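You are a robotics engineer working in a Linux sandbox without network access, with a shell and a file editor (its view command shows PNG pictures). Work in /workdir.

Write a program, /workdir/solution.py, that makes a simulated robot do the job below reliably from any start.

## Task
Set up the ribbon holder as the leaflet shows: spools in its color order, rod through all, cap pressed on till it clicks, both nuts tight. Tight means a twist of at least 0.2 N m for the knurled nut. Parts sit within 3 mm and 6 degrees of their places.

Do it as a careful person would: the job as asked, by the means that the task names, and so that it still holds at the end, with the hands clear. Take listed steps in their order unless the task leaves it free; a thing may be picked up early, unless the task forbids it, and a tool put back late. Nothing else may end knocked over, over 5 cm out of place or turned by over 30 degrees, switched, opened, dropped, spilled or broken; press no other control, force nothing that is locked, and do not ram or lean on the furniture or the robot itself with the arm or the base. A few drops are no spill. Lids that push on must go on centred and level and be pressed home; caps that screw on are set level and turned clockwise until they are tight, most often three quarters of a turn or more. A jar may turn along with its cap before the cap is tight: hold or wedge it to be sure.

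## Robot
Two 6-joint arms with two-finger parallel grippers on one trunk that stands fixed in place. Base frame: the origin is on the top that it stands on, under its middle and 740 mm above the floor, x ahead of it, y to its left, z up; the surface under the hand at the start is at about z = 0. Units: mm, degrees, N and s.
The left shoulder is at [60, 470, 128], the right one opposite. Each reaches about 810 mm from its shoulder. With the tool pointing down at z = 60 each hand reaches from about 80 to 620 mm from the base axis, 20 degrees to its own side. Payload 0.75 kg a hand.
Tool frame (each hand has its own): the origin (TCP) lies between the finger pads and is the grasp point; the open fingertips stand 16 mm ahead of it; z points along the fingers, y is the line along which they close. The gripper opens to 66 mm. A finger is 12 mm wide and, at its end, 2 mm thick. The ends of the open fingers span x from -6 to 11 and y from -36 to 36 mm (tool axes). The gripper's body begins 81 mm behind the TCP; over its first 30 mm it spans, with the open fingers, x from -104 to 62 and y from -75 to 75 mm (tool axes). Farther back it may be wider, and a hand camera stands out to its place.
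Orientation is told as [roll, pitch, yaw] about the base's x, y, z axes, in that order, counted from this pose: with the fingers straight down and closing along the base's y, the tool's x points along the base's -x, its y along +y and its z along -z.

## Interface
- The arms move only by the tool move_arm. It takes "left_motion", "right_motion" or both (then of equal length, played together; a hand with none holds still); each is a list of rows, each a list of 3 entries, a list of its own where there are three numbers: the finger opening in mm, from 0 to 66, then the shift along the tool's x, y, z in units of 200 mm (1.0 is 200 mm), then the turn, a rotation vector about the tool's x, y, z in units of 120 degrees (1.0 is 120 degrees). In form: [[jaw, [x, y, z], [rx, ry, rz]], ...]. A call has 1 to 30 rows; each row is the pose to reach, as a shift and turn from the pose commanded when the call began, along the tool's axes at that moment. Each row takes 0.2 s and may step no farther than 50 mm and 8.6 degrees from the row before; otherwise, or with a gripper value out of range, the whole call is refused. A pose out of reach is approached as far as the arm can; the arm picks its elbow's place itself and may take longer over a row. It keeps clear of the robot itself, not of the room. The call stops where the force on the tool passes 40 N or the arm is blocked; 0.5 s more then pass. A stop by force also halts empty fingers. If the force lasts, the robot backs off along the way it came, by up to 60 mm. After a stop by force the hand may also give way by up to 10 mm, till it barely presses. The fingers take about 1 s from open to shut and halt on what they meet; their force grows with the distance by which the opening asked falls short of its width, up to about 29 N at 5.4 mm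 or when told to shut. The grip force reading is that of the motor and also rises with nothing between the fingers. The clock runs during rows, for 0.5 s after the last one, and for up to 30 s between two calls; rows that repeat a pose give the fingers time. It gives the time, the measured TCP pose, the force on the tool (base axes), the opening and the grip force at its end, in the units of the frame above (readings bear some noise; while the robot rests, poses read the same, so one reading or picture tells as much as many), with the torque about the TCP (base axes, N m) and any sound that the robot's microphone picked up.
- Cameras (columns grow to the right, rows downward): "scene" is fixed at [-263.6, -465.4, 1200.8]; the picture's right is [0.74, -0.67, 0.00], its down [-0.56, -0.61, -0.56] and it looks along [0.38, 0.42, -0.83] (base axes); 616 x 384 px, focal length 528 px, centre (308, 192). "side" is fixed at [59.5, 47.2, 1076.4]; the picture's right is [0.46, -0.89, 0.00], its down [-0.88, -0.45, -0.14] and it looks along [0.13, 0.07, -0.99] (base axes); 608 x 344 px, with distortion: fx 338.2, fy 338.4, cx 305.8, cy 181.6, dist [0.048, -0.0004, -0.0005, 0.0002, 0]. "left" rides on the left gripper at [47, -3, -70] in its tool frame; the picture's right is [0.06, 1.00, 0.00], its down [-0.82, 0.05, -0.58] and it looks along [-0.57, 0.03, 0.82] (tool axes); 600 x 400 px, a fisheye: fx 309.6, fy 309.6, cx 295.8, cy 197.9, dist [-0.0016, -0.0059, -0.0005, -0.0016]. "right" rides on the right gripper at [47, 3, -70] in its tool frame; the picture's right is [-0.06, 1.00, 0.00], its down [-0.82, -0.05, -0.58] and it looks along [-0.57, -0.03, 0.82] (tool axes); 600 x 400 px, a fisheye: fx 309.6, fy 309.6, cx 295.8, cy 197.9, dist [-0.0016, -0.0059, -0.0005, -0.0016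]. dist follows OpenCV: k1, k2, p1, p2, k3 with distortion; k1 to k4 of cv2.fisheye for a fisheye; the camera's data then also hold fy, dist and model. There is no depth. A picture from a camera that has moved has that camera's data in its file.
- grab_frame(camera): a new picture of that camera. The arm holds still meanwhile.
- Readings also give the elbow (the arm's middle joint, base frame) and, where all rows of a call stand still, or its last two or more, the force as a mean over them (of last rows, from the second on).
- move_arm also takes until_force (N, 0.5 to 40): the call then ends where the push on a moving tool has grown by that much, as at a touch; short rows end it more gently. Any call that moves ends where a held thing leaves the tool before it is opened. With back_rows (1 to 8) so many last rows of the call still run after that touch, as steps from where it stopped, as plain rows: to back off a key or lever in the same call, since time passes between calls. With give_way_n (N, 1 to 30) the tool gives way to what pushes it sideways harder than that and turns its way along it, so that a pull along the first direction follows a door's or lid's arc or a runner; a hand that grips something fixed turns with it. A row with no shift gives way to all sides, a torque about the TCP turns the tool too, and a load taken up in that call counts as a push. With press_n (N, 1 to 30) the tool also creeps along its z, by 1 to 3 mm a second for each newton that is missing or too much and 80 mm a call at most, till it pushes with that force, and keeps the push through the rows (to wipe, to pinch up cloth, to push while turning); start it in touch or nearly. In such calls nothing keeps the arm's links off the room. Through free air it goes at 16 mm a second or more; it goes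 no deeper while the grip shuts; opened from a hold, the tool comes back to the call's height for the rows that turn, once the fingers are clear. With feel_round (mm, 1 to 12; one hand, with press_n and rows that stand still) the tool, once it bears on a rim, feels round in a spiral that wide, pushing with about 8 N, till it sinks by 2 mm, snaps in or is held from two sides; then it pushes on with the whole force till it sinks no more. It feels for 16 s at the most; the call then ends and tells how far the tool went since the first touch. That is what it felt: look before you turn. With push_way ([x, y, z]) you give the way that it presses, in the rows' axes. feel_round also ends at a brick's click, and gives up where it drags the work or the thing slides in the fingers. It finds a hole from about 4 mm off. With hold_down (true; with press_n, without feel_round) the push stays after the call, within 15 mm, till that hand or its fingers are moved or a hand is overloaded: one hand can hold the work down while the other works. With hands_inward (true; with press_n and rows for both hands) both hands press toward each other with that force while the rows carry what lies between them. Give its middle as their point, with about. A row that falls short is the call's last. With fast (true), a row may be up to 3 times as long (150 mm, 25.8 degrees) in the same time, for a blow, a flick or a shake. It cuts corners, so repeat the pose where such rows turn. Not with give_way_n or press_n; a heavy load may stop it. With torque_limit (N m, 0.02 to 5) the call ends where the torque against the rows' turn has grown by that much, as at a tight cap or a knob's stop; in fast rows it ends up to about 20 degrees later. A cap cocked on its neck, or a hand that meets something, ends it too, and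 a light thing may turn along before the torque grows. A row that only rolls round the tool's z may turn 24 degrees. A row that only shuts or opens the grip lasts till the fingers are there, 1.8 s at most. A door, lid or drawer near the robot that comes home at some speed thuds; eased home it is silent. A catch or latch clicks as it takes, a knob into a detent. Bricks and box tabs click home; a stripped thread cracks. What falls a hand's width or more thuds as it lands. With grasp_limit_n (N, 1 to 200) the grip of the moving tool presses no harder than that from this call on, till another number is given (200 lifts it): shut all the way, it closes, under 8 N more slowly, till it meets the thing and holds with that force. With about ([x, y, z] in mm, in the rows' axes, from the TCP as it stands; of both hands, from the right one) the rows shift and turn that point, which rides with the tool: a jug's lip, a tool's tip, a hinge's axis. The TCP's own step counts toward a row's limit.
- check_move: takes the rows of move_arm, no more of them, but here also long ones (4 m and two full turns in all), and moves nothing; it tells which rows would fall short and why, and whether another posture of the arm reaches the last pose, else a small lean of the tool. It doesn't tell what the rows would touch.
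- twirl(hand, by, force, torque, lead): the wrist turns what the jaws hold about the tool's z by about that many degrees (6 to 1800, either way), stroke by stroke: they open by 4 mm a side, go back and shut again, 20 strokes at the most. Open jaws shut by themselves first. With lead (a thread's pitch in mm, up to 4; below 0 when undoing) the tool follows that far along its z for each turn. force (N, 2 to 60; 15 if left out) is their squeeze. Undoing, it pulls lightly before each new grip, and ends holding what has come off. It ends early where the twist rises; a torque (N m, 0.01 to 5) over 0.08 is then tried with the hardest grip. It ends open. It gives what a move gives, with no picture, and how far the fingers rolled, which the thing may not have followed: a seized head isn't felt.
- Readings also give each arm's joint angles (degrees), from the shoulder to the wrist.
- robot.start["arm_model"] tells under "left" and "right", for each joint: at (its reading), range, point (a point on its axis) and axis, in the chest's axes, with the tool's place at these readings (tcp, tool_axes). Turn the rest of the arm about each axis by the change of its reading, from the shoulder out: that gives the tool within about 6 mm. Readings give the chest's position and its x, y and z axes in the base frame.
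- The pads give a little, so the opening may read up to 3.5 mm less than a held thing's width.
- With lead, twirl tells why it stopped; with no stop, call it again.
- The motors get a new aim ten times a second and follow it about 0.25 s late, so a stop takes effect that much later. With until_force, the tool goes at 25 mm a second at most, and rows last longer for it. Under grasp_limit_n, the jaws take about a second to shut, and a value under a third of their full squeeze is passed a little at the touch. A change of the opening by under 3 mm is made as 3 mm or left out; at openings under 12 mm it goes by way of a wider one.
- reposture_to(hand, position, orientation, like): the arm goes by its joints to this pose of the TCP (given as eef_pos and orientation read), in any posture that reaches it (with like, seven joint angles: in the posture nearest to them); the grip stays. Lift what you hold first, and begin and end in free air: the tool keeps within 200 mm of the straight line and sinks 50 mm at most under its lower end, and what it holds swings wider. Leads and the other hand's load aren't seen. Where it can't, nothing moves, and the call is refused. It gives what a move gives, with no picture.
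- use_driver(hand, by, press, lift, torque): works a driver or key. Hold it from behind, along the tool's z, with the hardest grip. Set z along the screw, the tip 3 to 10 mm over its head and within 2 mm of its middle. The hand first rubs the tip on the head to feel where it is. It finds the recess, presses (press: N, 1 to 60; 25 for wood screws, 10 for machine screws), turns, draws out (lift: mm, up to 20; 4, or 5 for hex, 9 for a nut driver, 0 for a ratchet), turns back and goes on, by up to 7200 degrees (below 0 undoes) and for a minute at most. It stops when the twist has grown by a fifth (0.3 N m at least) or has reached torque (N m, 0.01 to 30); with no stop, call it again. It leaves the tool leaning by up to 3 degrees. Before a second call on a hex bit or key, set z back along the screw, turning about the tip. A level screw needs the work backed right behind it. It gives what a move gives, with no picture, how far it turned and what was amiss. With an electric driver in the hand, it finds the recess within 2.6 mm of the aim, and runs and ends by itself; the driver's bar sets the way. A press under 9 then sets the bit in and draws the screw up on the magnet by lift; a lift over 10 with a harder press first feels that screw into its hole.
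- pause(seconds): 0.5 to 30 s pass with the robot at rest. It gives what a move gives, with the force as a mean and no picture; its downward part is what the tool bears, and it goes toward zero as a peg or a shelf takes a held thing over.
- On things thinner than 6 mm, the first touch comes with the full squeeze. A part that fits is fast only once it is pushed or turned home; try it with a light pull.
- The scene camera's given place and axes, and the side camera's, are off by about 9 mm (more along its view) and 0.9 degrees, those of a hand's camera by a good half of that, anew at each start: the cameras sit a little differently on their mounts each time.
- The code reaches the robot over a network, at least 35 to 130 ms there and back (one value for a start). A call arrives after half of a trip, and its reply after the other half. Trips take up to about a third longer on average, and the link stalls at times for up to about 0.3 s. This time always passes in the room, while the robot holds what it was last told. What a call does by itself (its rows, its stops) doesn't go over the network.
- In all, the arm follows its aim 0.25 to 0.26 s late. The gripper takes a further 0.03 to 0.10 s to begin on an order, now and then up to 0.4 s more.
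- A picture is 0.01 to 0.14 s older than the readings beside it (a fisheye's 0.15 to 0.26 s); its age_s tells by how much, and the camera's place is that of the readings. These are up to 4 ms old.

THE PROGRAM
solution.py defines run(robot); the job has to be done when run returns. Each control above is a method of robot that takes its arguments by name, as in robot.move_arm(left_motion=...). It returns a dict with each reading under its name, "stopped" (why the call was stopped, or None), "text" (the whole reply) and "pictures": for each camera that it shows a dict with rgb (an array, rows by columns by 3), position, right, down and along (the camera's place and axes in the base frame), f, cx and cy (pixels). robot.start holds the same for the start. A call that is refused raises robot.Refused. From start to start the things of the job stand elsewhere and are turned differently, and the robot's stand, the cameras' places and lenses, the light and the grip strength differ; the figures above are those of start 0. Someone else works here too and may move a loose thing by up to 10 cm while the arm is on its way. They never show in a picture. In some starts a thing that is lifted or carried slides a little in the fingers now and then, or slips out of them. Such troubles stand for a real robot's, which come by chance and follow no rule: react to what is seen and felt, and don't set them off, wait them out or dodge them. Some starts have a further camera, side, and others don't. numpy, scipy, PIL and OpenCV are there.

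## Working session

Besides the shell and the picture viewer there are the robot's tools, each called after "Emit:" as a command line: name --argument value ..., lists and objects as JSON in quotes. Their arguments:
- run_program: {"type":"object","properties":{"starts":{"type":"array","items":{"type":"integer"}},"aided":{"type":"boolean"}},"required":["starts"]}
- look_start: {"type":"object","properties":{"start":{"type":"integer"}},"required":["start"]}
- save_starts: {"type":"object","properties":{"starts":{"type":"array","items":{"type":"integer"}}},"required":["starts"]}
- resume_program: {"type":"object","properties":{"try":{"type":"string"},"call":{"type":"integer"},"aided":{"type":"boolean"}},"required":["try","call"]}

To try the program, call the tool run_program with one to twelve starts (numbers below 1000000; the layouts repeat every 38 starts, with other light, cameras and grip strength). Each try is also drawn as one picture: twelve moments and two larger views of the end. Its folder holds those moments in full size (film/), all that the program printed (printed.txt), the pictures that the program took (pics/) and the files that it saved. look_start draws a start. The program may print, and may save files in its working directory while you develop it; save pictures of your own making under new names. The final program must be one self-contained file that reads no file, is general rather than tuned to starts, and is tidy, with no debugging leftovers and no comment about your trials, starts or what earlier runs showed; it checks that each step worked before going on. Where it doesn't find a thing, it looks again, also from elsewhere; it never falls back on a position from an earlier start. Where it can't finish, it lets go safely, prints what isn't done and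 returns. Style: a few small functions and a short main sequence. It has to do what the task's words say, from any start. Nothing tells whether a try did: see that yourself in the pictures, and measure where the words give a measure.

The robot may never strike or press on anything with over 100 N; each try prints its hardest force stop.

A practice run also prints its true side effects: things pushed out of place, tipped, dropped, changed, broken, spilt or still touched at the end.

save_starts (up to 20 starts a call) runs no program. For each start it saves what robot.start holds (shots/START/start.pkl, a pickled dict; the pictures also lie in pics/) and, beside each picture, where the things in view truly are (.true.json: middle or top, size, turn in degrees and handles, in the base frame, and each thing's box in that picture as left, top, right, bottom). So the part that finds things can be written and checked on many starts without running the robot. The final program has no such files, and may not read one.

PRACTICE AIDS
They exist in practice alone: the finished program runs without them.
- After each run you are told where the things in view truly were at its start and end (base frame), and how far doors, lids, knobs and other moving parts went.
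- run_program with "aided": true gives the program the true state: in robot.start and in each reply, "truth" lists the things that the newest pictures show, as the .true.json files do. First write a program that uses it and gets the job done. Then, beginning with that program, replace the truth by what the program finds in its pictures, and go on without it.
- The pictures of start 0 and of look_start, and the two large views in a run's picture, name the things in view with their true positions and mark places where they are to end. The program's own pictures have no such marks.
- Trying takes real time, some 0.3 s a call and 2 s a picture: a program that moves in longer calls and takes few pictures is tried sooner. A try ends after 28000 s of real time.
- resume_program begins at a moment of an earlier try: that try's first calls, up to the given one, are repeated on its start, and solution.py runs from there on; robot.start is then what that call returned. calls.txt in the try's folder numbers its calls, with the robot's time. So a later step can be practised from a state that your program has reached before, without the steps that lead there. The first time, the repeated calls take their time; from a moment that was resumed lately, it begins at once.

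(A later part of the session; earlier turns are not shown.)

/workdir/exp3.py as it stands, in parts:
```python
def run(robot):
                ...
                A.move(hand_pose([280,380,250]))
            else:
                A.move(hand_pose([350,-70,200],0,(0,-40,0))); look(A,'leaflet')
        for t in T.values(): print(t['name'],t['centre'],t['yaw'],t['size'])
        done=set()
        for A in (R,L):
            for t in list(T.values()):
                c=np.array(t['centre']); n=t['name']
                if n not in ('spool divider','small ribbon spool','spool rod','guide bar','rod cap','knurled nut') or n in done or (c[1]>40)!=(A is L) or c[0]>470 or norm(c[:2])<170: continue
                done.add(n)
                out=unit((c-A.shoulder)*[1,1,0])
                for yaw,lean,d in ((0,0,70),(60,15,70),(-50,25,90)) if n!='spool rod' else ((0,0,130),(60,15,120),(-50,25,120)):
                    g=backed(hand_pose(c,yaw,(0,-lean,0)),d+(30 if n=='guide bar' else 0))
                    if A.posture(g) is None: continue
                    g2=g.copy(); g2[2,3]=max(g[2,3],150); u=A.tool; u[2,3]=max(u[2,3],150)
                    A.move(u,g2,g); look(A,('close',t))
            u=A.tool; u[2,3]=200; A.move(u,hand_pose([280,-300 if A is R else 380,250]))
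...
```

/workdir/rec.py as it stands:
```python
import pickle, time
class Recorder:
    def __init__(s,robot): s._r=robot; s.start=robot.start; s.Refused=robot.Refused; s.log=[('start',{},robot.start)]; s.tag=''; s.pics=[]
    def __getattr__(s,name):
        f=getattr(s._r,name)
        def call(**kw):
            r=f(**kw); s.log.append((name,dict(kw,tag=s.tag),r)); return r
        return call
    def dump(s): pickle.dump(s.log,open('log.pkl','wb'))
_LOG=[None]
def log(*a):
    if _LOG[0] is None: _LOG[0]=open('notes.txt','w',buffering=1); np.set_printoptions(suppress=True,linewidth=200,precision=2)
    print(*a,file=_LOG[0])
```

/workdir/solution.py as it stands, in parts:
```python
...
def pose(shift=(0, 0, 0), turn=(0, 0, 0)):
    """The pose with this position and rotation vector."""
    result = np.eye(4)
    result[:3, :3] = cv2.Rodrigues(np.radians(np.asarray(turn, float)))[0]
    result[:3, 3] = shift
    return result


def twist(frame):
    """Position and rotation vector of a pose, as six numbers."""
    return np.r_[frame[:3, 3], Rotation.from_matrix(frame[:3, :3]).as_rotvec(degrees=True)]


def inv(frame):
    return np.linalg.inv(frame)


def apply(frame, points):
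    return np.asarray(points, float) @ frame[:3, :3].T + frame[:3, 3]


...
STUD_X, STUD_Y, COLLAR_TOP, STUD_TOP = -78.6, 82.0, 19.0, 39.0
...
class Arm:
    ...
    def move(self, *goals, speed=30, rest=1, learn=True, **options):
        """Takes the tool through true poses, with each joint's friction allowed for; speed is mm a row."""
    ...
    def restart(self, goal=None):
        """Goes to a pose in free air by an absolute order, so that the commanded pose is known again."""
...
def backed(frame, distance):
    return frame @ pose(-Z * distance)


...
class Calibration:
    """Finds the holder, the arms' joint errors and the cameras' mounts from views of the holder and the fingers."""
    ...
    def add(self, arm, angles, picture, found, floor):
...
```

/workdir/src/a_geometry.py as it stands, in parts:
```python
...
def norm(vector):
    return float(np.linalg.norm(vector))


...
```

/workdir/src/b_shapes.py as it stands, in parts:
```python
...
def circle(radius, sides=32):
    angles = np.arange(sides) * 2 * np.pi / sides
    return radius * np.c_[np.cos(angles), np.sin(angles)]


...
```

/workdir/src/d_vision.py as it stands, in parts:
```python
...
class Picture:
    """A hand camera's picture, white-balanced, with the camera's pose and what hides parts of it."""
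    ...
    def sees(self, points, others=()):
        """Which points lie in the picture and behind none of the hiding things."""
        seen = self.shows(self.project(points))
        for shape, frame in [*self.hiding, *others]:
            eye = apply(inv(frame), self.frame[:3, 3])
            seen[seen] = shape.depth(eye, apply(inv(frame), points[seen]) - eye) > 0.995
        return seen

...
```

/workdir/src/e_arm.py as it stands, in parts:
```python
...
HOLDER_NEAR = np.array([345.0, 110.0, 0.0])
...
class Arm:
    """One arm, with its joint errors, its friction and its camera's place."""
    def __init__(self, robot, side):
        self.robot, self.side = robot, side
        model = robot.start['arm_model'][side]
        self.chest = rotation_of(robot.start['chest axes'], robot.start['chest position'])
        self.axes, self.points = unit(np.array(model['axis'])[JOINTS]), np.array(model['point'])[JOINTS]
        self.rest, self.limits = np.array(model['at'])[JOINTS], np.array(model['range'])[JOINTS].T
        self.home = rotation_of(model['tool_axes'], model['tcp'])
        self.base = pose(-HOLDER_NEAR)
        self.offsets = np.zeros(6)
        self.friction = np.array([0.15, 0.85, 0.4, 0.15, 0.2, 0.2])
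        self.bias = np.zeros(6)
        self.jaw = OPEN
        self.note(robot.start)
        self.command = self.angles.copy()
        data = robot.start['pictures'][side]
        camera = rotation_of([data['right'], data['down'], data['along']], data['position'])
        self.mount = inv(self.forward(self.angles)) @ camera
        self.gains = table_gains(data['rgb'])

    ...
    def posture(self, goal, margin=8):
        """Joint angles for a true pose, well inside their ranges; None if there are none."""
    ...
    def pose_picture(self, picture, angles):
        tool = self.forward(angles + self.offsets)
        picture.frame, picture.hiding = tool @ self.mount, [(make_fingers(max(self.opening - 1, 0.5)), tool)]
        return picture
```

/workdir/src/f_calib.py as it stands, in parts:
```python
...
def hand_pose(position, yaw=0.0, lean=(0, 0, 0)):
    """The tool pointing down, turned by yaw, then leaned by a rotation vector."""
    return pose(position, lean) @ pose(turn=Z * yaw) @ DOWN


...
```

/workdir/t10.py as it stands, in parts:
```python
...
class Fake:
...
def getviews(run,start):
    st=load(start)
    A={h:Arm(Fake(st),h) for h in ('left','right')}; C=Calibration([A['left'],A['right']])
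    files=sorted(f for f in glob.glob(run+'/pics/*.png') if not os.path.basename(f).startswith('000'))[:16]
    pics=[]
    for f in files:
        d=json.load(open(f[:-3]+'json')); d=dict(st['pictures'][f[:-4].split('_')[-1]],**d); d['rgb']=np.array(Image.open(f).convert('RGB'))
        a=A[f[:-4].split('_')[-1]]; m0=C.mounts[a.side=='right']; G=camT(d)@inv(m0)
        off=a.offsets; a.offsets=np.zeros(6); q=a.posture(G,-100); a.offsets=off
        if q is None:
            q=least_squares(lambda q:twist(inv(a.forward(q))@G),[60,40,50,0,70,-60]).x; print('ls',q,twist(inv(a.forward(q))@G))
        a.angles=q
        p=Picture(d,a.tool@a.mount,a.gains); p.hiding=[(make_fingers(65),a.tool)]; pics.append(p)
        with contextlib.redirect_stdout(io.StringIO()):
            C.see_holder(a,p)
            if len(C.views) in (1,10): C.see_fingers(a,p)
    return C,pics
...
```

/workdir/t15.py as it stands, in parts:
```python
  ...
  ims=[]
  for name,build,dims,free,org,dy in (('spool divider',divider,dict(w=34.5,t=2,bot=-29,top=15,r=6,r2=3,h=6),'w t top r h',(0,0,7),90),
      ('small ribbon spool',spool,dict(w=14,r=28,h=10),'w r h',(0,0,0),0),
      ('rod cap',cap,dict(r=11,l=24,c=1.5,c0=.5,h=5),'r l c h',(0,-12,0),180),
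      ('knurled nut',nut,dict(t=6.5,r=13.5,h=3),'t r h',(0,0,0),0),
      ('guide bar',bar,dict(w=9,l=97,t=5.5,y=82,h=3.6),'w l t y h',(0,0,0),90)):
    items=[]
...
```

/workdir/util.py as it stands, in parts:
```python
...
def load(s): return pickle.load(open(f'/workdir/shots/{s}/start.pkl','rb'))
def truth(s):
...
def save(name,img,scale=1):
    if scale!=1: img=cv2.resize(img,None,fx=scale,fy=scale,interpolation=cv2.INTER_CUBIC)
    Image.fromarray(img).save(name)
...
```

View /workdir/v/a.png

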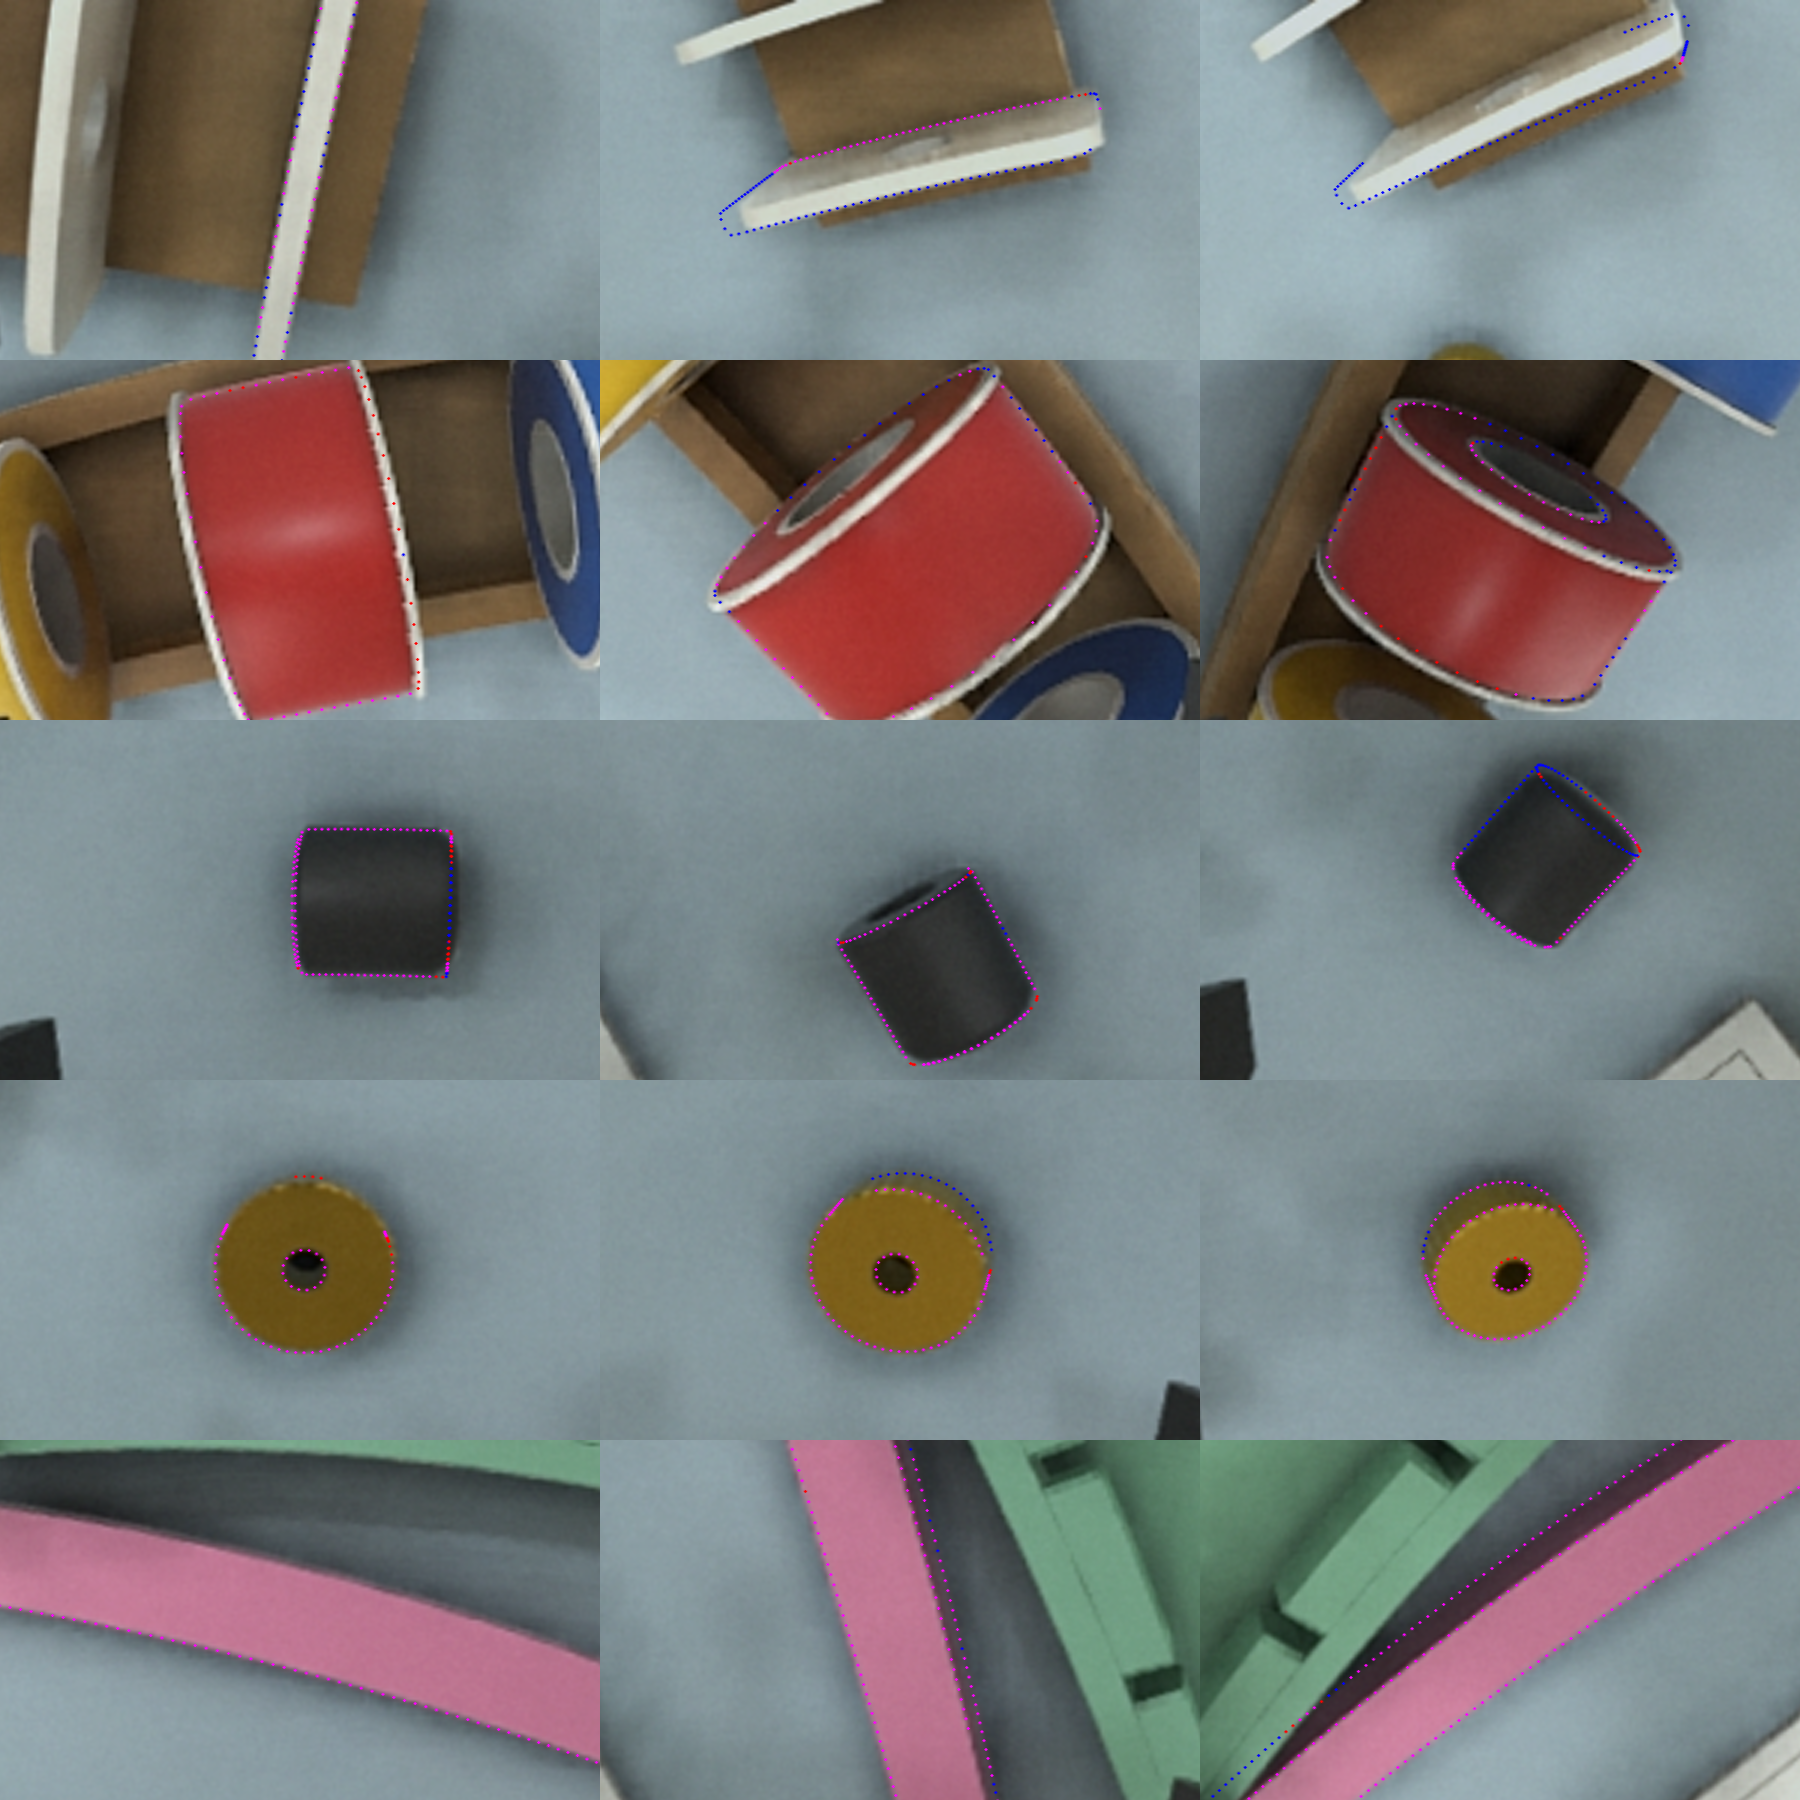

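```bash
cd /workdir && cat > t16.py <<'E'
from t10 import *
st=load(2); A={h:Arm(Fake(st),h) for h in ('left','right')}
LO={'left':[(-230,40,0),(-110,60,0),(10,40,0),(110,200,0),(130,370,0),(0,350,0),(-110,330,0),(-150,250,110)],
    'right':[(-230,-230,0),(-110,-210,0),(20,-210,0),(130,-300,0),(0,-430,0),(-140,-350,-100)]}
x,y=np.meshgrid(np.arange(-400,330,3.),np.arange(-600,560,3.)); P=np.c_[x.ravel(),y.ravel(),np.full(x.size,10)]
cnt=np.zeros(len(P))
for h,L in LO.items():
    a=A[h]
    for lx,ly,yaw in L:
        g=hand_pose((lx,ly,240),yaw); q=a.posture(g); print(h,lx,ly,q)
        if q is None: continue
        p=a.pose_picture(Picture(st['pictures'][h],None,a.gains),q)
        ok=np.ones(len(P),bool)
        for d in ([20,0,0],[-20,0,0],[0,20,0],[0,-20,0]): ok&=p.sees(P+d)
        cnt+=ok&(np.linalg.norm(P-p.frame[:3,3],axis=1)<430)
im=np.repeat((np.clip(cnt,0,4)*60).astype(np.uint8).reshape(x.shape)[...,None],3,2)
for s in range(38):
    for t in truth(s):
        c=np.array(t['centre'])-HOLDER_NEAR
        if t['name']=='leaflet': print(s,t['centre'],t['yaw'],end='; ')
        col={'knurled nut':(255,160,0),'rod cap':(0,0,255),'guide bar':(255,0,255),'spool divider':(0,255,255),'small ribbon spool':(255,0,0),'spool rod':(0,200,0)}.get(t['name'])
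        if col: cv2.circle(im,(int((c[0]+400)/3),int((c[1]+600)/3)),2,col,-1)
save('v/a.png',np.ascontiguousarray(np.rot90(im)[:,::-1]),2.5)
E
python3 t16.py
```

```text
left -230 40 [80.21 -6.58 95.26  0.05 91.32 80.17]
left -110 60 [59.71 -2.28 90.45  0.04 91.86 59.67]
left 10 40 [47.31 15.57 67.02  0.04 97.45 47.27]
left 110 200 [22.04 13.57 69.9   0.02 96.57 22.  ]
left 130 370 [-1.38 11.2  73.24  0.   95.6  -1.42]
left 0 350 [  2.01 -13.96 102.77   0.01  91.23   1.97]
left -110 330 [  9.72 -34.46 118.59   0.01  95.91   9.68]
left -150 250 [ 39.12 -35.18 119.01   0.03  96.12 149.08]
right -230 -230 [81.04 -0.97 88.89  0.05 92.08 80.99]
right -110 -210 [64.66  9.96 74.95  0.05 95.11 64.62]
right 20 -210 [ 50.48  26.7   49.7    0.04 103.63  50.44]
right 130 -300 [ 33.99  33.81  37.59   0.03 108.63  33.95]
right 0 -430 [27.73 -7.04 95.75  0.02 91.33 27.69]
right -140 -350 [ 57.76 -16.49 105.1    0.02  91.34 157.72]
2 [593.0, 44.0, 133.0] -95.0; 4 [598.0, -25.0, 133.0] -89.0; 15 [582.0, -61.0, 133.0] -93.0; 16 [583.0, 33.0, 133.0] -90.0; 24 [608.0, 88.0, 133.0] -90.0; 
```

View /workdir/v/a.png

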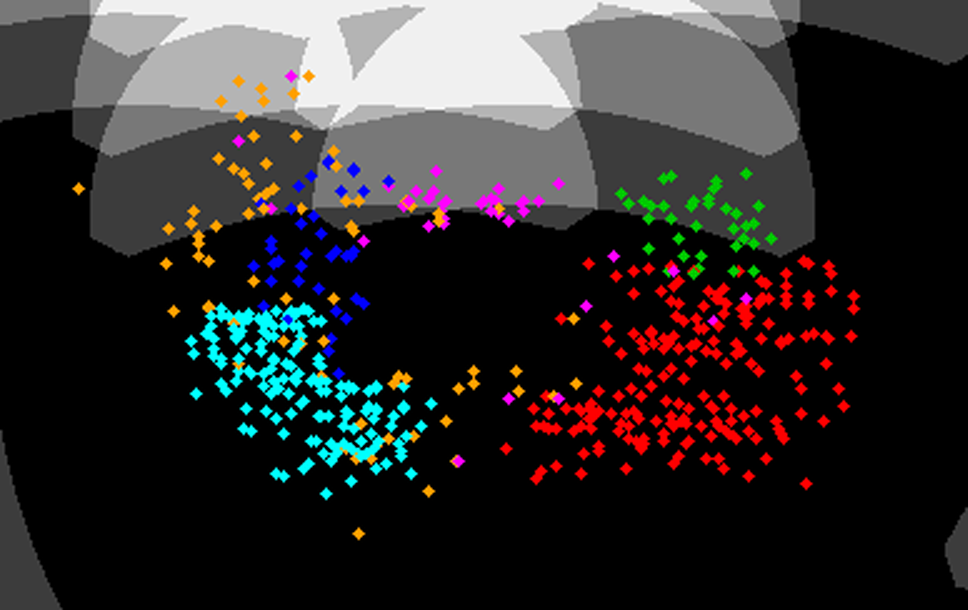

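```bash
cd /workdir && sed -i 's/self.mount = inv(self.forward(self.angles)) @ camera/self.mount = inv(self.forward(self.angles)) @ self.base @ camera/' src/e_arm.py && python3 t16.py >/dev/null
```

```text
(no output)
```

View /workdir/v/a.png

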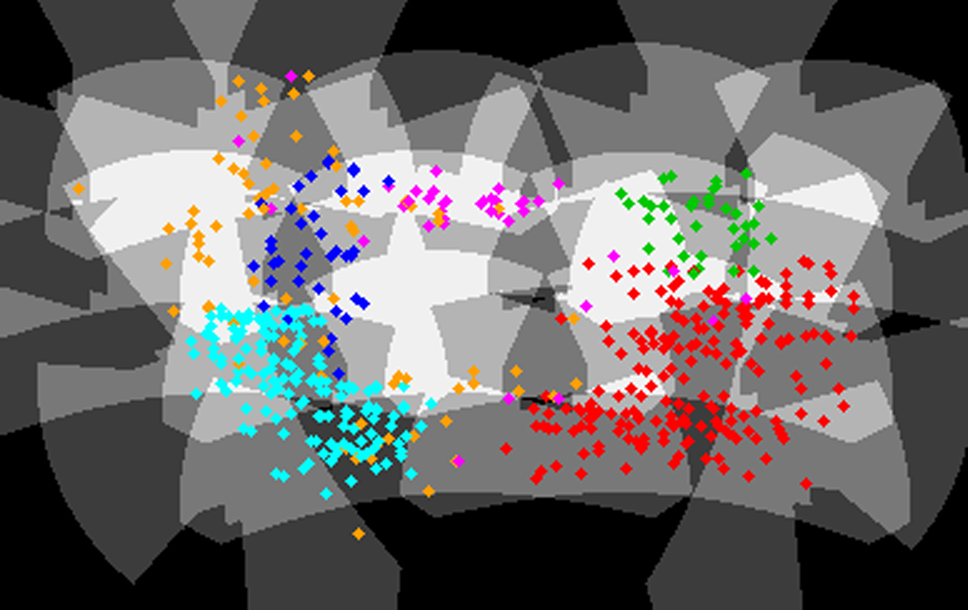

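```bash
cd /workdir && cat > exp3.py <<'E'
LOOKOUTS={'left':[(-230,60,0),(-120,110,0),(0,40,0),(110,200,0),(130,370,0),(0,330,0),(-110,300,0),(-150,250,110)],
    'right':[(-230,-230,0),(-130,-240,0),(10,-200,0),(110,-300,0),(0,-430,0),(-140,-350,-100)]}
def run(robot):
    robot=Recorder(robot); L=Arm(robot,'left'); R=Arm(robot,'right'); log('go')
    T={}; PARK={L:hand_pose([-50,290,250]),R:hand_pose([-60,-410,250])}
    def look(A,tag):
        p=A.look(); robot.pics.append(dict(cam=A.side,data=p.data,frame=p.frame,tool=A.tool,gains=A.gains,opening=A.opening,tag=tag,angles=A.angles))
        for t in robot.log[-1][2].get('truth',[]): T[t['name'],tuple(t['centre'])]=t
    def go(A,*g):
        A.move(*g); e=twist(inv(g[-1])@A.tool)
        if norm(e[:3])>8 or norm(e[3:])>2: log('OFF',A.side,twist(g[-1]),e,A.reply['text'][:300].replace('\n',' ')); A.restart()
    try:
        R.restart(PARK[R]); L.restart(hand_pose([-45,140,230]))
        Calibration(L).run(); go(L,PARK[L]); R.base=L.base; Calibration(R).run(); go(R,PARK[R])
        for A in (L,R):
            for x,y,yaw in LOOKOUTS[A.side]:
                g=hand_pose([x,y,240],yaw)
                if A.posture(g) is None: log('no',x,y); continue
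                go(A,g); look(A,'survey')
            go(A,PARK[A])
            go(A,hand_pose([-20,20,230],0,(0,-30,0)) if A is L else hand_pose([0,-180,200],0,(0,-40,0))); look(A,'leaflet'); go(A,PARK[A])
        done=set()
        for A in (R,L):
            for t in list(T.values()):
                c=apply(A.base,t['centre']); n=t['name']
                if n not in ('spool divider','small ribbon spool','spool rod','guide bar','rod cap','knurled nut') or n in done or (c[1]>-70)!=(A is L) or c[0]>110 or norm(t['centre'][:2])<170: continue
                done.add(n)
                for yaw,lean,d in ((0,0,70),(60,15,70),(-50,25,90)) if n!='spool rod' else ((0,0,130),(80,15,120),(100,-10,150)):
                    g=backed(hand_pose(c,yaw,(0,-lean,0)),d+(30 if n=='guide bar' else 0))
                    if A.posture(g) is None: continue
                    g2=g.copy(); g2[2,3]=max(g[2,3],150); u=A.tool; u[2,3]=max(u[2,3],150)
                    go(A,u,g2,g); look(A,('close',t))
            u=A.tool; u[2,3]=200; go(A,u,PARK[A])
        for yaw,lean,d in ((0,0,70),(-90,45,70),(0,45,70)):
            go(L,backed(hand_pose((STUD_X,STUD_Y,30),yaw,pose(turn=Z*yaw)[:3,1]*-lean),d)); look(L,'stud')
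    finally:
        pickle.dump(dict(pics=robot.pics,truth=list(T.values()),base={'left':L.base,'right':R.base}),open('pics.pkl','wb'))
E
cat src/[a-f]_*.py rec.py exp3.py > solution.py; python3 -c "import solution"
```

```text
(no output)
```

Emit:
run_program --starts '[2,7,15,24,11,30]' --aided true

```text
start 2: the program ran to its end; ended at 276 s after 164 calls; force stops 0; side effects: none; picture: runs/008_start2/film.png
truly, at the start (base frame, mm): spool divider middle [223.0, 330.0, 27.0], turned -98.0 degrees; spool divider middle [218.0, 296.0, 27.0], turned -98.0 degrees; spool divider middle [213.0, 262.0, 27.0], turned -98.0 degrees; spool divider middle [208.0, 229.0, 27.0], turned -98.0 degrees; small ribbon spool middle [162.0, -263.0, 33.0], turned -171.0 degrees; small ribbon spool middle [137.0, -100.0, 33.0], turned -171.0 degrees; small ribbon spool middle [171.0, -317.0, 33.0], turned -171.0 degrees; small ribbon spool middle [145.0, -154.0, 33.0], turned -171.0 degrees; small ribbon spool middle [154.0, -209.0, 33.0], turned -171.0 degrees; spool rod middle [382.0, -214.0, 22.0], turned 175.0 degrees; guide bar middle [420.0, 71.0, 6.0], turned 78.0 degrees; rod cap middle [447.0, 261.0, 11.0], turned -171.0 degrees; knurled nut middle [474.0, 390.0, 7.0], turned -97.0 degrees; knurled nut middle [288.0, 389.0, 7.0], turned -45.0 degrees; rod rest middle [383.0, -216.0, 12.0], turned -95.0 degrees; leaflet middle [593.0, 44.0, 133.0], turned -95.0 degrees
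truly, at the end (base frame, mm): spool divider middle [223.0, 330.0, 27.0], turned -98.0 degrees; spool divider middle [218.0, 296.0, 27.0], turned -98.0 degrees; spool divider middle [213.0, 262.0, 27.0], turned -98.0 degrees; spool divider middle [208.0, 229.0, 27.0], turned -98.0 degrees; small ribbon spool middle [162.0, -263.0, 33.0], turned -171.0 degrees; small ribbon spool middle [137.0, -100.0, 33.0], turned -171.0 degrees; small ribbon spool middle [171.0, -317.0, 33.0], turned -171.0 degrees; small ribbon spool middle [145.0, -154.0, 33.0], turned -171.0 degrees; small ribbon spool middle [154.0, -209.0, 33.0], turned -171.0 degrees; spool rod middle [382.0, -214.0, 22.0], turned 175.0 degrees; guide bar middle [420.0, 71.0, 6.0], turned 78.0 degrees; rod cap middle [447.0, 261.0, 11.0], turned -171.0 degrees; knurled nut middle [474.0, 390.0, 7.0], turned -97.0 degrees; knurled nut middle [288.0, 389.0, 7.0], turned -45.0 degrees; divider block middle [215.0, 279.0, 8.0], turned -98.0 degrees; rod rest middle [383.0, -216.0, 12.0], turned -95.0 degrees

start 7: the program ran to its end; ended at 285 s after 170 calls; force stops 0; side effects: none; picture: runs/008_start7/film.png
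truly, at the start (base frame, mm): spool divider middle [177.0, 286.0, 27.0], turned -84.0 degrees; spool divider middle [180.0, 253.0, 27.0], turned -84.0 degrees; spool divider middle [184.0, 219.0, 27.0], turned -84.0 degrees; spool divider middle [187.0, 185.0, 27.0], turned -84.0 degrees; small ribbon spool middle [263.0, -266.0, 33.0], turned -169.0 degrees; small ribbon spool middle [232.0, -104.0, 33.0], turned -169.0 degrees; small ribbon spool middle [273.0, -320.0, 33.0], turned -169.0 degrees; small ribbon spool middle [242.0, -158.0, 33.0], turned -169.0 degrees; small ribbon spool middle [252.0, -212.0, 33.0], turned -169.0 degrees; spool rod middle [370.0, -149.0, 22.0], turned 172.0 degrees; guide bar middle [447.0, 149.0, 6.0], turned -87.0 degrees; rod cap middle [377.0, 344.0, 11.0], turned 160.0 degrees; knurled nut middle [406.0, 410.0, 7.0], turned -141.0 degrees; knurled nut middle [360.0, 470.0, 7.0], turned 110.0 degrees; rod rest middle [370.0, -151.0, 12.0], turned -98.0 degrees; spool cradle middle [251.0, -212.0, 7.0], turned -79.0 degrees
truly, at the end (base frame, mm): spool divider middle [177.0, 286.0, 27.0], turned -84.0 degrees; spool divider middle [180.0, 253.0, 27.0], turned -84.0 degrees; spool divider middle [184.0, 219.0, 27.0], turned -84.0 degrees; spool divider middle [187.0, 185.0, 27.0], turned -84.0 degrees; small ribbon spool middle [263.0, -266.0, 33.0], turned -169.0 degrees; small ribbon spool middle [232.0, -104.0, 33.0], turned -169.0 degrees; small ribbon spool middle [273.0, -320.0, 33.0], turned -169.0 degrees; small ribbon spool middle [242.0, -158.0, 33.0], turned -169.0 degrees; small ribbon spool middle [252.0, -212.0, 33.0], turned -169.0 degrees; spool rod middle [370.0, -149.0, 22.0], turned 172.0 degrees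; guide bar middle [447.0, 149.0, 6.0], turned -87.0 degrees; rod cap middle [377.0, 344.0, 11.0], turned 160.0 degrees; knurled nut middle [406.0, 410.0, 7.0], turned -141.0 degrees; knurled nut middle [360.0, 470.0, 7.0], turned 110.0 degrees; divider block middle [182.0, 236.0, 8.0], turned -84.0 degrees; spool cradle middle [251.0, -212.0, 7.0], turned -79.0 degrees

start 15: the program crashed; ended at 188 s after 123 calls; force stops 0; side effects: none; picture: runs/008_start15/film.png
truly, at the start (base frame, mm): spool divider middle [285.0, 418.0, 27.0], turned -116.0 degrees; spool divider middle [270.0, 388.0, 27.0], turned -116.0 degrees; spool divider middle [256.0, 357.0, 27.0], turned -116.0 degrees; spool divider middle [241.0, 326.0, 27.0], turned -116.0 degrees; small ribbon spool middle [211.0, -290.0, 33.0], turned 158.0 degrees; small ribbon spool middle [273.0, -137.0, 33.0], turned 158.0 degrees; small ribbon spool middle [190.0, -341.0, 33.0], turned 158.0 degrees; small ribbon spool middle [253.0, -188.0, 33.0], turned 158.0 degrees; small ribbon spool middle [232.0, -239.0, 33.0], turned 158.0 degrees; spool rod middle [430.0, -125.0, 22.0], turned 179.0 degrees; guide bar middle [586.0, 322.0, 6.0], turned 22.0 degrees; rod cap middle [474.0, 246.0, 11.0], turned -154.0 degrees; knurled nut middle [35.0, 241.0, 7.0], turned 127.0 degrees; knurled nut middle [124.0, 124.0, 7.0], turned -34.0 degrees; rod rest middle [431.0, -127.0, 12.0], turned -91.0 degrees; leaflet middle [582.0, -61.0, 133.0], turned -93.0 degrees
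truly, at the end (base frame, mm): spool divider middle [285.0, 418.0, 27.0], turned -116.0 degrees; spool divider middle [270.0, 388.0, 27.0], turned -116.0 degrees; spool divider middle [256.0, 357.0, 27.0], turned -116.0 degrees; spool divider middle [241.0, 326.0, 27.0], turned -116.0 degrees; small ribbon spool middle [211.0, -290.0, 33.0], turned 158.0 degrees; small ribbon spool middle [273.0, -137.0, 33.0], turned 158.0 degrees; small ribbon spool middle [190.0, -341.0, 33.0], turned 158.0 degrees; small ribbon spool middle [253.0, -188.0, 33.0], turned 158.0 degrees; small ribbon spool middle [232.0, -239.0, 33.0], turned 158.0 degrees; spool rod middle [430.0, -125.0, 22.0], turned 179.0 degrees; guide bar middle [586.0, 322.0, 6.0], turned 22.0 degrees; rod cap middle [474.0, 246.0, 11.0], turned -154.0 degrees; knurled nut middle [35.0, 241.0, 7.0], turned 127.0 degrees; knurled nut middle [124.0, 124.0, 7.0], turned -34.0 degrees; leaflet middle [582.0, -61.0, 133.0], turned -93.0 degrees; rod rest middle [431.0, -127.0, 12.0], turned -91.0 degrees
Traceback (most recent call last):
  File "solution.py", line 694, in run
    u=A.tool; u[2,3]=200; go(A,u,PARK[A])
                          ~~^^^^^^^^^^^^^
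  File "solution.py", line 671, in go
    A.move(*g); e=twist(inv(g[-1])@A.tool)
    ~~~~~~^^^^
  File "solution.py", line 512, in move
    route += self.path(route[-1], goal, speed)
             ~~~~~~~~~^^^^^^^^^^^^^^^^^^^^^^^^
  File "solution.py", line 496, in path
    raise Trouble(f'the {self.side} arm does not reach {goal[:3, 3].round()}')
<run_path>.Trouble: the right arm does not reach [ 117. -240.  200.]

start 24: the program ran to its end; ended at 274 s after 164 calls; force stops 0; side effects: none; picture: runs/008_start24/film.png
truly, at the start (base frame, mm): spool divider middle [177.0, 289.0, 27.0], turned -108.0 degrees; spool divider middle [166.0, 257.0, 27.0], turned -108.0 degrees; spool divider middle [156.0, 225.0, 27.0], turned -108.0 degrees; spool divider middle [145.0, 192.0, 27.0], turned -108.0 degrees; small ribbon spool middle [151.0, -212.0, 33.0], turned -176.0 degrees; small ribbon spool middle [140.0, -47.0, 33.0], turned -176.0 degrees; small ribbon spool middle [155.0, -267.0, 33.0], turned -176.0 degrees; small ribbon spool middle [144.0, -102.0, 33.0], turned -176.0 degrees; small ribbon spool middle [147.0, -157.0, 33.0], turned -176.0 degrees; spool rod middle [459.0, -190.0, 22.0], turned 175.0 degrees; guide bar middle [370.0, -67.0, 6.0], turned -116.0 degrees; rod cap middle [460.0, 204.0, 11.0], turned -158.0 degrees; knurled nut middle [310.0, 421.0, 7.0], turned 123.0 degrees; knurled nut middle [267.0, 329.0, 7.0], turned 33.0 degrees; rod rest middle [459.0, -192.0, 12.0], turned -95.0 degrees; leaflet middle [608.0, 88.0, 133.0], turned -90.0 degrees
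truly, at the end (base frame, mm): spool divider middle [177.0, 289.0, 27.0], turned -108.0 degrees; spool divider middle [166.0, 257.0, 27.0], turned -108.0 degrees; spool divider middle [156.0, 225.0, 27.0], turned -108.0 degrees; spool divider middle [145.0, 192.0, 27.0], turned -108.0 degrees; small ribbon spool middle [151.0, -212.0, 33.0], turned -176.0 degrees; small ribbon spool middle [140.0, -47.0, 33.0], turned -176.0 degrees; small ribbon spool middle [155.0, -267.0, 33.0], turned -176.0 degrees; small ribbon spool middle [144.0, -102.0, 33.0], turned -176.0 degrees; small ribbon spool middle [147.0, -157.0, 33.0], turned -176.0 degrees; spool rod middle [459.0, -190.0, 22.0], turned 175.0 degrees; guide bar middle [370.0, -67.0, 6.0], turned -116.0 degrees; rod cap middle [460.0, 204.0, 11.0], turned -158.0 degrees; knurled nut middle [310.0, 421.0, 7.0], turned 123.0 degrees; knurled nut middle [267.0, 329.0, 7.0], turned 33.0 degrees; divider block middle [161.0, 241.0, 8.0], turned -108.0 degrees; globe middle [268.0, -490.0, 45.0], turned -90.0 degrees

start 11: the program ran to its end; ended at 288 s after 165 calls; force stops 0; side effects: none; picture: runs/008_start11/film.png
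truly, at the start (base frame, mm): spool divider middle [251.0, 438.0, 27.0], turned -107.0 degrees; spool divider middle [240.0, 406.0, 27.0], turned -107.0 degrees; spool divider middle [230.0, 373.0, 27.0], turned -107.0 degrees; spool divider middle [220.0, 341.0, 27.0], turned -107.0 degrees; small ribbon spool middle [265.0, -166.0, 33.0], turned 170.0 degrees; small ribbon spool middle [294.0, -4.0, 33.0], turned 170.0 degrees; small ribbon spool middle [255.0, -220.0, 33.0], turned 170.0 degrees; small ribbon spool middle [284.0, -58.0, 33.0], turned 170.0 degrees; small ribbon spool middle [275.0, -112.0, 33.0], turned 170.0 degrees; spool rod middle [389.0, -145.0, 22.0], turned 170.0 degrees; guide bar middle [427.0, 346.0, 6.0], turned 84.0 degrees; rod cap middle [357.0, 366.0, 11.0], turned -149.0 degrees; knurled nut middle [428.0, 177.0, 7.0], turned -133.0 degrees; knurled nut middle [450.0, 576.0, 7.0], turned -169.0 degrees; pocket wheel middle [389.0, -535.0, 13.0], turned -90.0 degrees; globe collar middle [418.0, -395.0, 8.0], turned -90.0 degrees
truly, at the end (base frame, mm): spool divider middle [251.0, 438.0, 27.0], turned -107.0 degrees; spool divider middle [240.0, 406.0, 27.0], turned -107.0 degrees; spool divider middle [230.0, 373.0, 27.0], turned -107.0 degrees; spool divider middle [220.0, 341.0, 27.0], turned -107.0 degrees; small ribbon spool middle [265.0, -166.0, 33.0], turned 170.0 degrees; small ribbon spool middle [294.0, -4.0, 33.0], turned 170.0 degrees; small ribbon spool middle [255.0, -220.0, 33.0], turned 170.0 degrees; small ribbon spool middle [284.0, -58.0, 33.0], turned 170.0 degrees; small ribbon spool middle [275.0, -112.0, 33.0], turned 170.0 degrees; spool rod middle [389.0, -145.0, 22.0], turned 170.0 degrees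; guide bar middle [427.0, 346.0, 6.0], turned 84.0 degrees; rod cap middle [357.0, 366.0, 11.0], turned -149.0 degrees; knurled nut middle [428.0, 177.0, 7.0], turned -133.0 degrees; knurled nut middle [450.0, 576.0, 7.0], turned -169.0 degrees; divider block middle [235.0, 390.0, 8.0], turned -107.0 degrees; spool cradle middle [273.0, -112.0, 7.0], turned -100.0 degrees

start 30: the program ran to its end; ended at 275 s after 161 calls; force stops 0; side effects: none; picture: runs/008_start30/film.png
truly, at the start (base frame, mm): spool divider middle [306.0, 406.0, 27.0], turned -109.0 degrees; spool divider middle [295.0, 373.0, 27.0], turned -109.0 degrees; spool divider middle [285.0, 341.0, 27.0], turned -109.0 degrees; spool divider middle [274.0, 309.0, 27.0], turned -109.0 degrees; small ribbon spool middle [221.0, -151.0, 33.0], turned -159.0 degrees; small ribbon spool middle [162.0, 4.0, 33.0], turned -159.0 degrees; small ribbon spool middle [240.0, -202.0, 33.0], turned -159.0 degrees; small ribbon spool middle [182.0, -48.0, 33.0], turned -159.0 degrees; small ribbon spool middle [201.0, -99.0, 33.0], turned -159.0 degrees; spool rod middle [465.0, -135.0, 22.0], turned -177.0 degrees; guide bar middle [350.0, -137.0, 6.0], turned 100.0 degrees; rod cap middle [293.0, 254.0, 11.0], turned 156.0 degrees; knurled nut middle [411.0, 145.0, 7.0], turned -95.0 degrees; knurled nut middle [230.0, 101.0, 7.0], turned -24.0 degrees; divider block middle [290.0, 357.0, 8.0], turned -109.0 degrees; spool cradle middle [200.0, -100.0, 7.0], turned -69.0 degrees
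truly, at the end (base frame, mm): spool divider middle [306.0, 406.0, 27.0], turned -109.0 degrees; spool divider middle [295.0, 373.0, 27.0], turned -109.0 degrees; spool divider middle [285.0, 341.0, 27.0], turned -109.0 degrees; spool divider middle [274.0, 309.0, 27.0], turned -109.0 degrees; small ribbon spool middle [221.0, -151.0, 33.0], turned -159.0 degrees; small ribbon spool middle [162.0, 4.0, 33.0], turned -159.0 degrees; small ribbon spool middle [240.0, -202.0, 33.0], turned -159.0 degrees; small ribbon spool middle [182.0, -48.0, 33.0], turned -159.0 degrees; small ribbon spool middle [201.0, -99.0, 33.0], turned -159.0 degrees; spool rod middle [465.0, -135.0, 22.0], turned -177.0 degrees; guide bar middle [350.0, -137.0, 6.0], turned 100.0 degrees; rod cap middle [293.0, 254.0, 11.0], turned 156.0 degrees; knurled nut middle [411.0, 145.0, 7.0], turned -95.0 degrees; knurled nut middle [230.0, 101.0, 7.0], turned -24.0 degrees; divider block middle [290.0, 357.0, 8.0], turned -109.0 degrees; globe middle [268.0, -490.0, 45.0], turned -90.0 degrees
```

```bash
cd /workdir; for s in 2 7 15 24 11 30; do echo == $s; grep -h "holder" runs/008_start$s/notes.txt | awk '{printf "%s ", $3}'; echo; grep -h "fingers" runs/008_start$s/notes.txt | awk '{printf "%s ", $3}'; echo; grep -hv "^left\|^right\|^go" runs/008_start$s/notes.txt | cut -c1-420; done
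```

```text
== 2
0.9 0.88 0.93 0.91 0.93 0.92 0.94 0.94 0.94 0.95 0.93 0.94 0.94 0.94 0.93 0.94 0.96 0.91 0.94 0.93 0.95 0.94 
0.97 0.9 0.97 1.0 0.95 0.97 
[11.42  7.15  1.    0.09  0.05  0.66 -0.03  0.03  0.45  3.06  1.73  0.86 -7.62  3.94  0.01 -0.25 -0.39  0.11] rms 0.36079288975630525
[-13.6   -4.41  -0.91  -0.15   0.08   0.27   0.02   0.07   0.09  -1.79   1.84  -0.77  -1.12  -3.45   2.95   0.29  -0.49  -0.33] rms 0.31264529759025916
OFF right [ -60. -410.  250.    0.  180.    0.] [ 1.05 -1.67 -9.79 -0.99 -0.58  0.23] clock: 85.1 left_eef_pos: [294.9, 403.6, 261.1] left_orientation: [2.0, -4.6, -1.2] left_force: [1.8, -0.6, 1.0] left_ft_torque: [0.01, 0.05, 0.0] left_opening: 65.9 left_grip_force: 0.1 left_joint angles: [18.5, -24.0, 0.0, 107.5, -3.3, 92.7, 17.0] left_elbow: [-4.0, 491.0, 425.9] right_eef_pos: [2
OFF left [-131.19  225.69   96.06  -83.33  144.33  -10.97] [ -9.91 -13.02 -51.2   -1.22   0.31   4.12] clock: 208.6 left_eef_pos: [219.6, 330.8, 153.9] left_orientation: [-14.3, -10.1, 54.6] left_force: [-0.2, 0.8, -1.2] left_ft_torque: [0.0, -0.03, 0.03] left_opening: 65.9 left_grip_force: 0.0 left_joint angles: [54.2, -34.9, 0.0, 137.1, -15.1, 67.9, 112.0] left_elbow: [-11.9, 570.0, 408.0] right_ee
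OFF left [-151.11  225.69  110.02   66.22  142.01   14.68] [-17.54  33.12 -25.35  -1.62  12.67 -95.51] clock: 212.2 left_eef_pos: [219.8, 336.7, 152.8] left_orientation: [-11.4, -13.4, 45.0] left_force: [2.2, 0.6, 0.2] left_ft_torque: [-0.08, -0.02, -0.05] left_opening: 65.9 left_grip_force: 0.2 left_joint angles: [54.0, -34.9, 0.0, 137.4, -15.9, 68.8, 102.3] left_elbow: [-11.9, 569.9, 408.0] right_e
== 7
0.84 0.86 0.87 0.86 0.92 0.89 0.93 0.9 0.86 0.89 0.87 0.91 0.89 0.92 0.94 0.89 0.93 0.89 0.92 0.91 0.91 0.92 
0.91 0.89 0.87 0.89 0.92 0.97 
[-16.73  -8.69  -0.55   0.22  -0.26  -1.4    0.04   0.32  -0.01  -4.22  -1.84   0.73  -5.12   1.7   10.57  -0.39  -0.23  -0.39] rms 0.29024125120832184
[21.05 -3.17  0.26 -0.36  0.19  0.11 -0.05 -0.1  -0.12  4.61 -1.89  1.23 -4.47  0.76 11.68 -0.79  0.05  0.33] rms 0.3572830642069226
== 15
0.93 0.9 0.93 0.88 0.95 0.92 0.93 0.92 0.93 0.92 0.93 0.91 0.9 0.92 0.91 0.9 0.93 0.9 0.93 0.91 0.92 0.92 
0.99 0.94 1.0 0.69 0.65 0.82 
[-12.86  -8.14  -1.63   0.22   0.16  -1.35   0.04  -0.02   0.13  -3.95  -0.76   3.84   2.16   2.54  -2.68   0.04   0.02   0.08] rms 0.2620465125898644
[20.37  3.04  1.68 -0.29 -0.26  0.93 -0.04 -0.05  0.33  1.78  1.13  0.77  9.86  0.87 -9.34 -0.61 -0.19 -0.13] rms 0.44427605094367956
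OFF right [ -60. -410.  250.    0.  180.    0.] [ 2.05  0.47 -7.81 -1.41 -1.55 -0.11] clock: 82.4 left_eef_pos: [292.4, 396.3, 262.1] left_orientation: [-4.0, -0.5, -2.5] left_force: [0.4, 0.3, 0.0] left_ft_torque: [0.04, -0.01, -0.02] left_opening: 66.0 left_grip_force: 0.1 left_joint angles: [14.5, -22.4, 0.0, 106.1, 3.9, 95.0, 12.3] left_elbow: [3.1, 485.1, 428.1] right_eef_pos: [
== 24
0.91 0.93 0.89 0.89 0.93 0.91 0.92 0.91 0.92 0.93 0.89 0.93 0.94 0.92 0.93 0.94 0.95 0.9 0.94 0.93 0.93 0.92 
0.96 0.87 0.91 0.9 0.75 0.95 
[-5.18  4.31 -0.33  0.04  0.12  0.26  0.   -0.25  0.3   1.81 -1.95  0.33 -1.36  0.72  5.12  0.06 -0.03 -0.15] rms 0.36699398576283204
[ 0.95 -3.81 -1.92 -0.09  0.18  0.14 -0.02 -0.21 -0.   -0.58  0.58 -1.96  3.97 -1.57  1.57  0.36 -0.25  0.03] rms 0.4469358318079362
OFF right [ -60. -410.  250.    0.  180.    0.] [ 3.8  -2.63 -8.03 -0.85 -0.93  0.39] clock: 83.1 left_eef_pos: [295.8, 406.9, 260.5] left_orientation: [2.1, -0.9, -0.1] left_force: [0.6, -0.3, 0.1] left_ft_torque: [-0.02, 0.01, -0.01] left_opening: 65.9 left_grip_force: 0.0 left_joint angles: [16.8, -21.6, 0.0, 105.7, -2.2, 95.8, 16.5] left_elbow: [7.0, 486.1, 429.1] right_eef_pos: 
OFF left [-192.04  182.54   94.77  -83.33  144.33  -10.97] [-10.3  -15.82 -50.07  -1.49  -0.14   3.4 ] clock: 206.3 left_eef_pos: [168.5, 296.5, 149.9] left_orientation: [-11.0, -11.0, 57.0] left_force: [-0.4, -1.4, -3.1] left_ft_torque: [-0.19, -0.11, -0.07] left_opening: 65.9 left_grip_force: 0.0 left_joint angles: [73.0, -29.9, 0.0, 134.5, -16.0, 74.5, 133.0] left_elbow: [31.1, 563.9, 418.0] right
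OFF left [-211.96  182.54  108.73   66.22  142.01   14.68] [-24.83  33.35 -26.69  -1.2   10.79 -90.22] clock: 210.2 left_eef_pos: [169.9, 297.9, 152.6] left_orientation: [-8.0, -15.4, 41.2] left_force: [-0.4, -1.7, 0.8] left_ft_torque: [0.21, -0.01, 0.02] left_opening: 65.9 left_grip_force: 0.1 left_joint angles: [74.4, -29.8, 0.0, 134.2, -17.9, 75.6, 118.9] left_elbow: [33.9, 563.9, 418.0] right_eef
== 11
0.95 0.82 0.88 0.91 0.89 0.91 0.91 0.9 0.95 0.94 0.88 0.93 0.86 0.95 0.94 0.92 0.95 0.95 0.94 0.94 0.94 0.95 
0.94 0.97 0.96 0.98 1.0 0.74 
[  -1.79 -104.16   -4.27    0.39    0.28   -0.32    0.12   -0.31    0.14   -2.07    1.02   -0.57  -12.08   -0.38    7.04   -0.08   -0.65    0.06] rms 0.4941604023013638
[-22.22  13.11   0.13  -0.74  -0.53   1.87   0.08   0.05   0.11  -4.36  -1.55  -0.28 -10.1    5.01   7.19  -0.09  -0.17  -0.17] rms 0.6771828215652391
OFF right [ -60. -410.  250.    0.  180.    0.] [ 2.38  0.49 -9.19 -1.42 -0.74  0.07] clock: 85.3 left_eef_pos: [296.4, 503.5, 258.3] left_orientation: [-1.9, -2.7, 1.0] left_force: [1.2, 0.6, -0.2] left_ft_torque: [-0.02, 0.0, -0.02] left_opening: 66.0 left_grip_force: 0.0 left_joint angles: [-10.0, -24.0, 0.0, 108.0, 2.3, 93.7, -8.9] left_elbow: [-7.2, 457.8, 426.0] right_eef_pos: 
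no 10 -200
no 110 -300
== 30
0.92 0.92 0.89 0.89 0.93 0.91 0.94 0.92 0.91 0.91 0.89 0.93 0.91 0.92 0.93 0.94 0.96 0.93 0.94 0.93 0.92 0.92 
0.91 0.9 0.84 0.99 0.95 1.0 
[ 5.08  2.93 -1.48 -0.21  0.36  0.04 -0.02 -0.13 -0.17  1.27  2.16  3.08 -2.31  0.56  7.89  0.1  -0.27 -0.1 ] rms 0.3057093492728743
[-5.99 -5.3  -0.79 -0.07 -0.5  -0.14 -0.    0.06 -0.08  0.91 -0.11 -4.01 -1.02  1.2   0.62  0.05 -0.05  0.08] rms 0.37489937992275707
```

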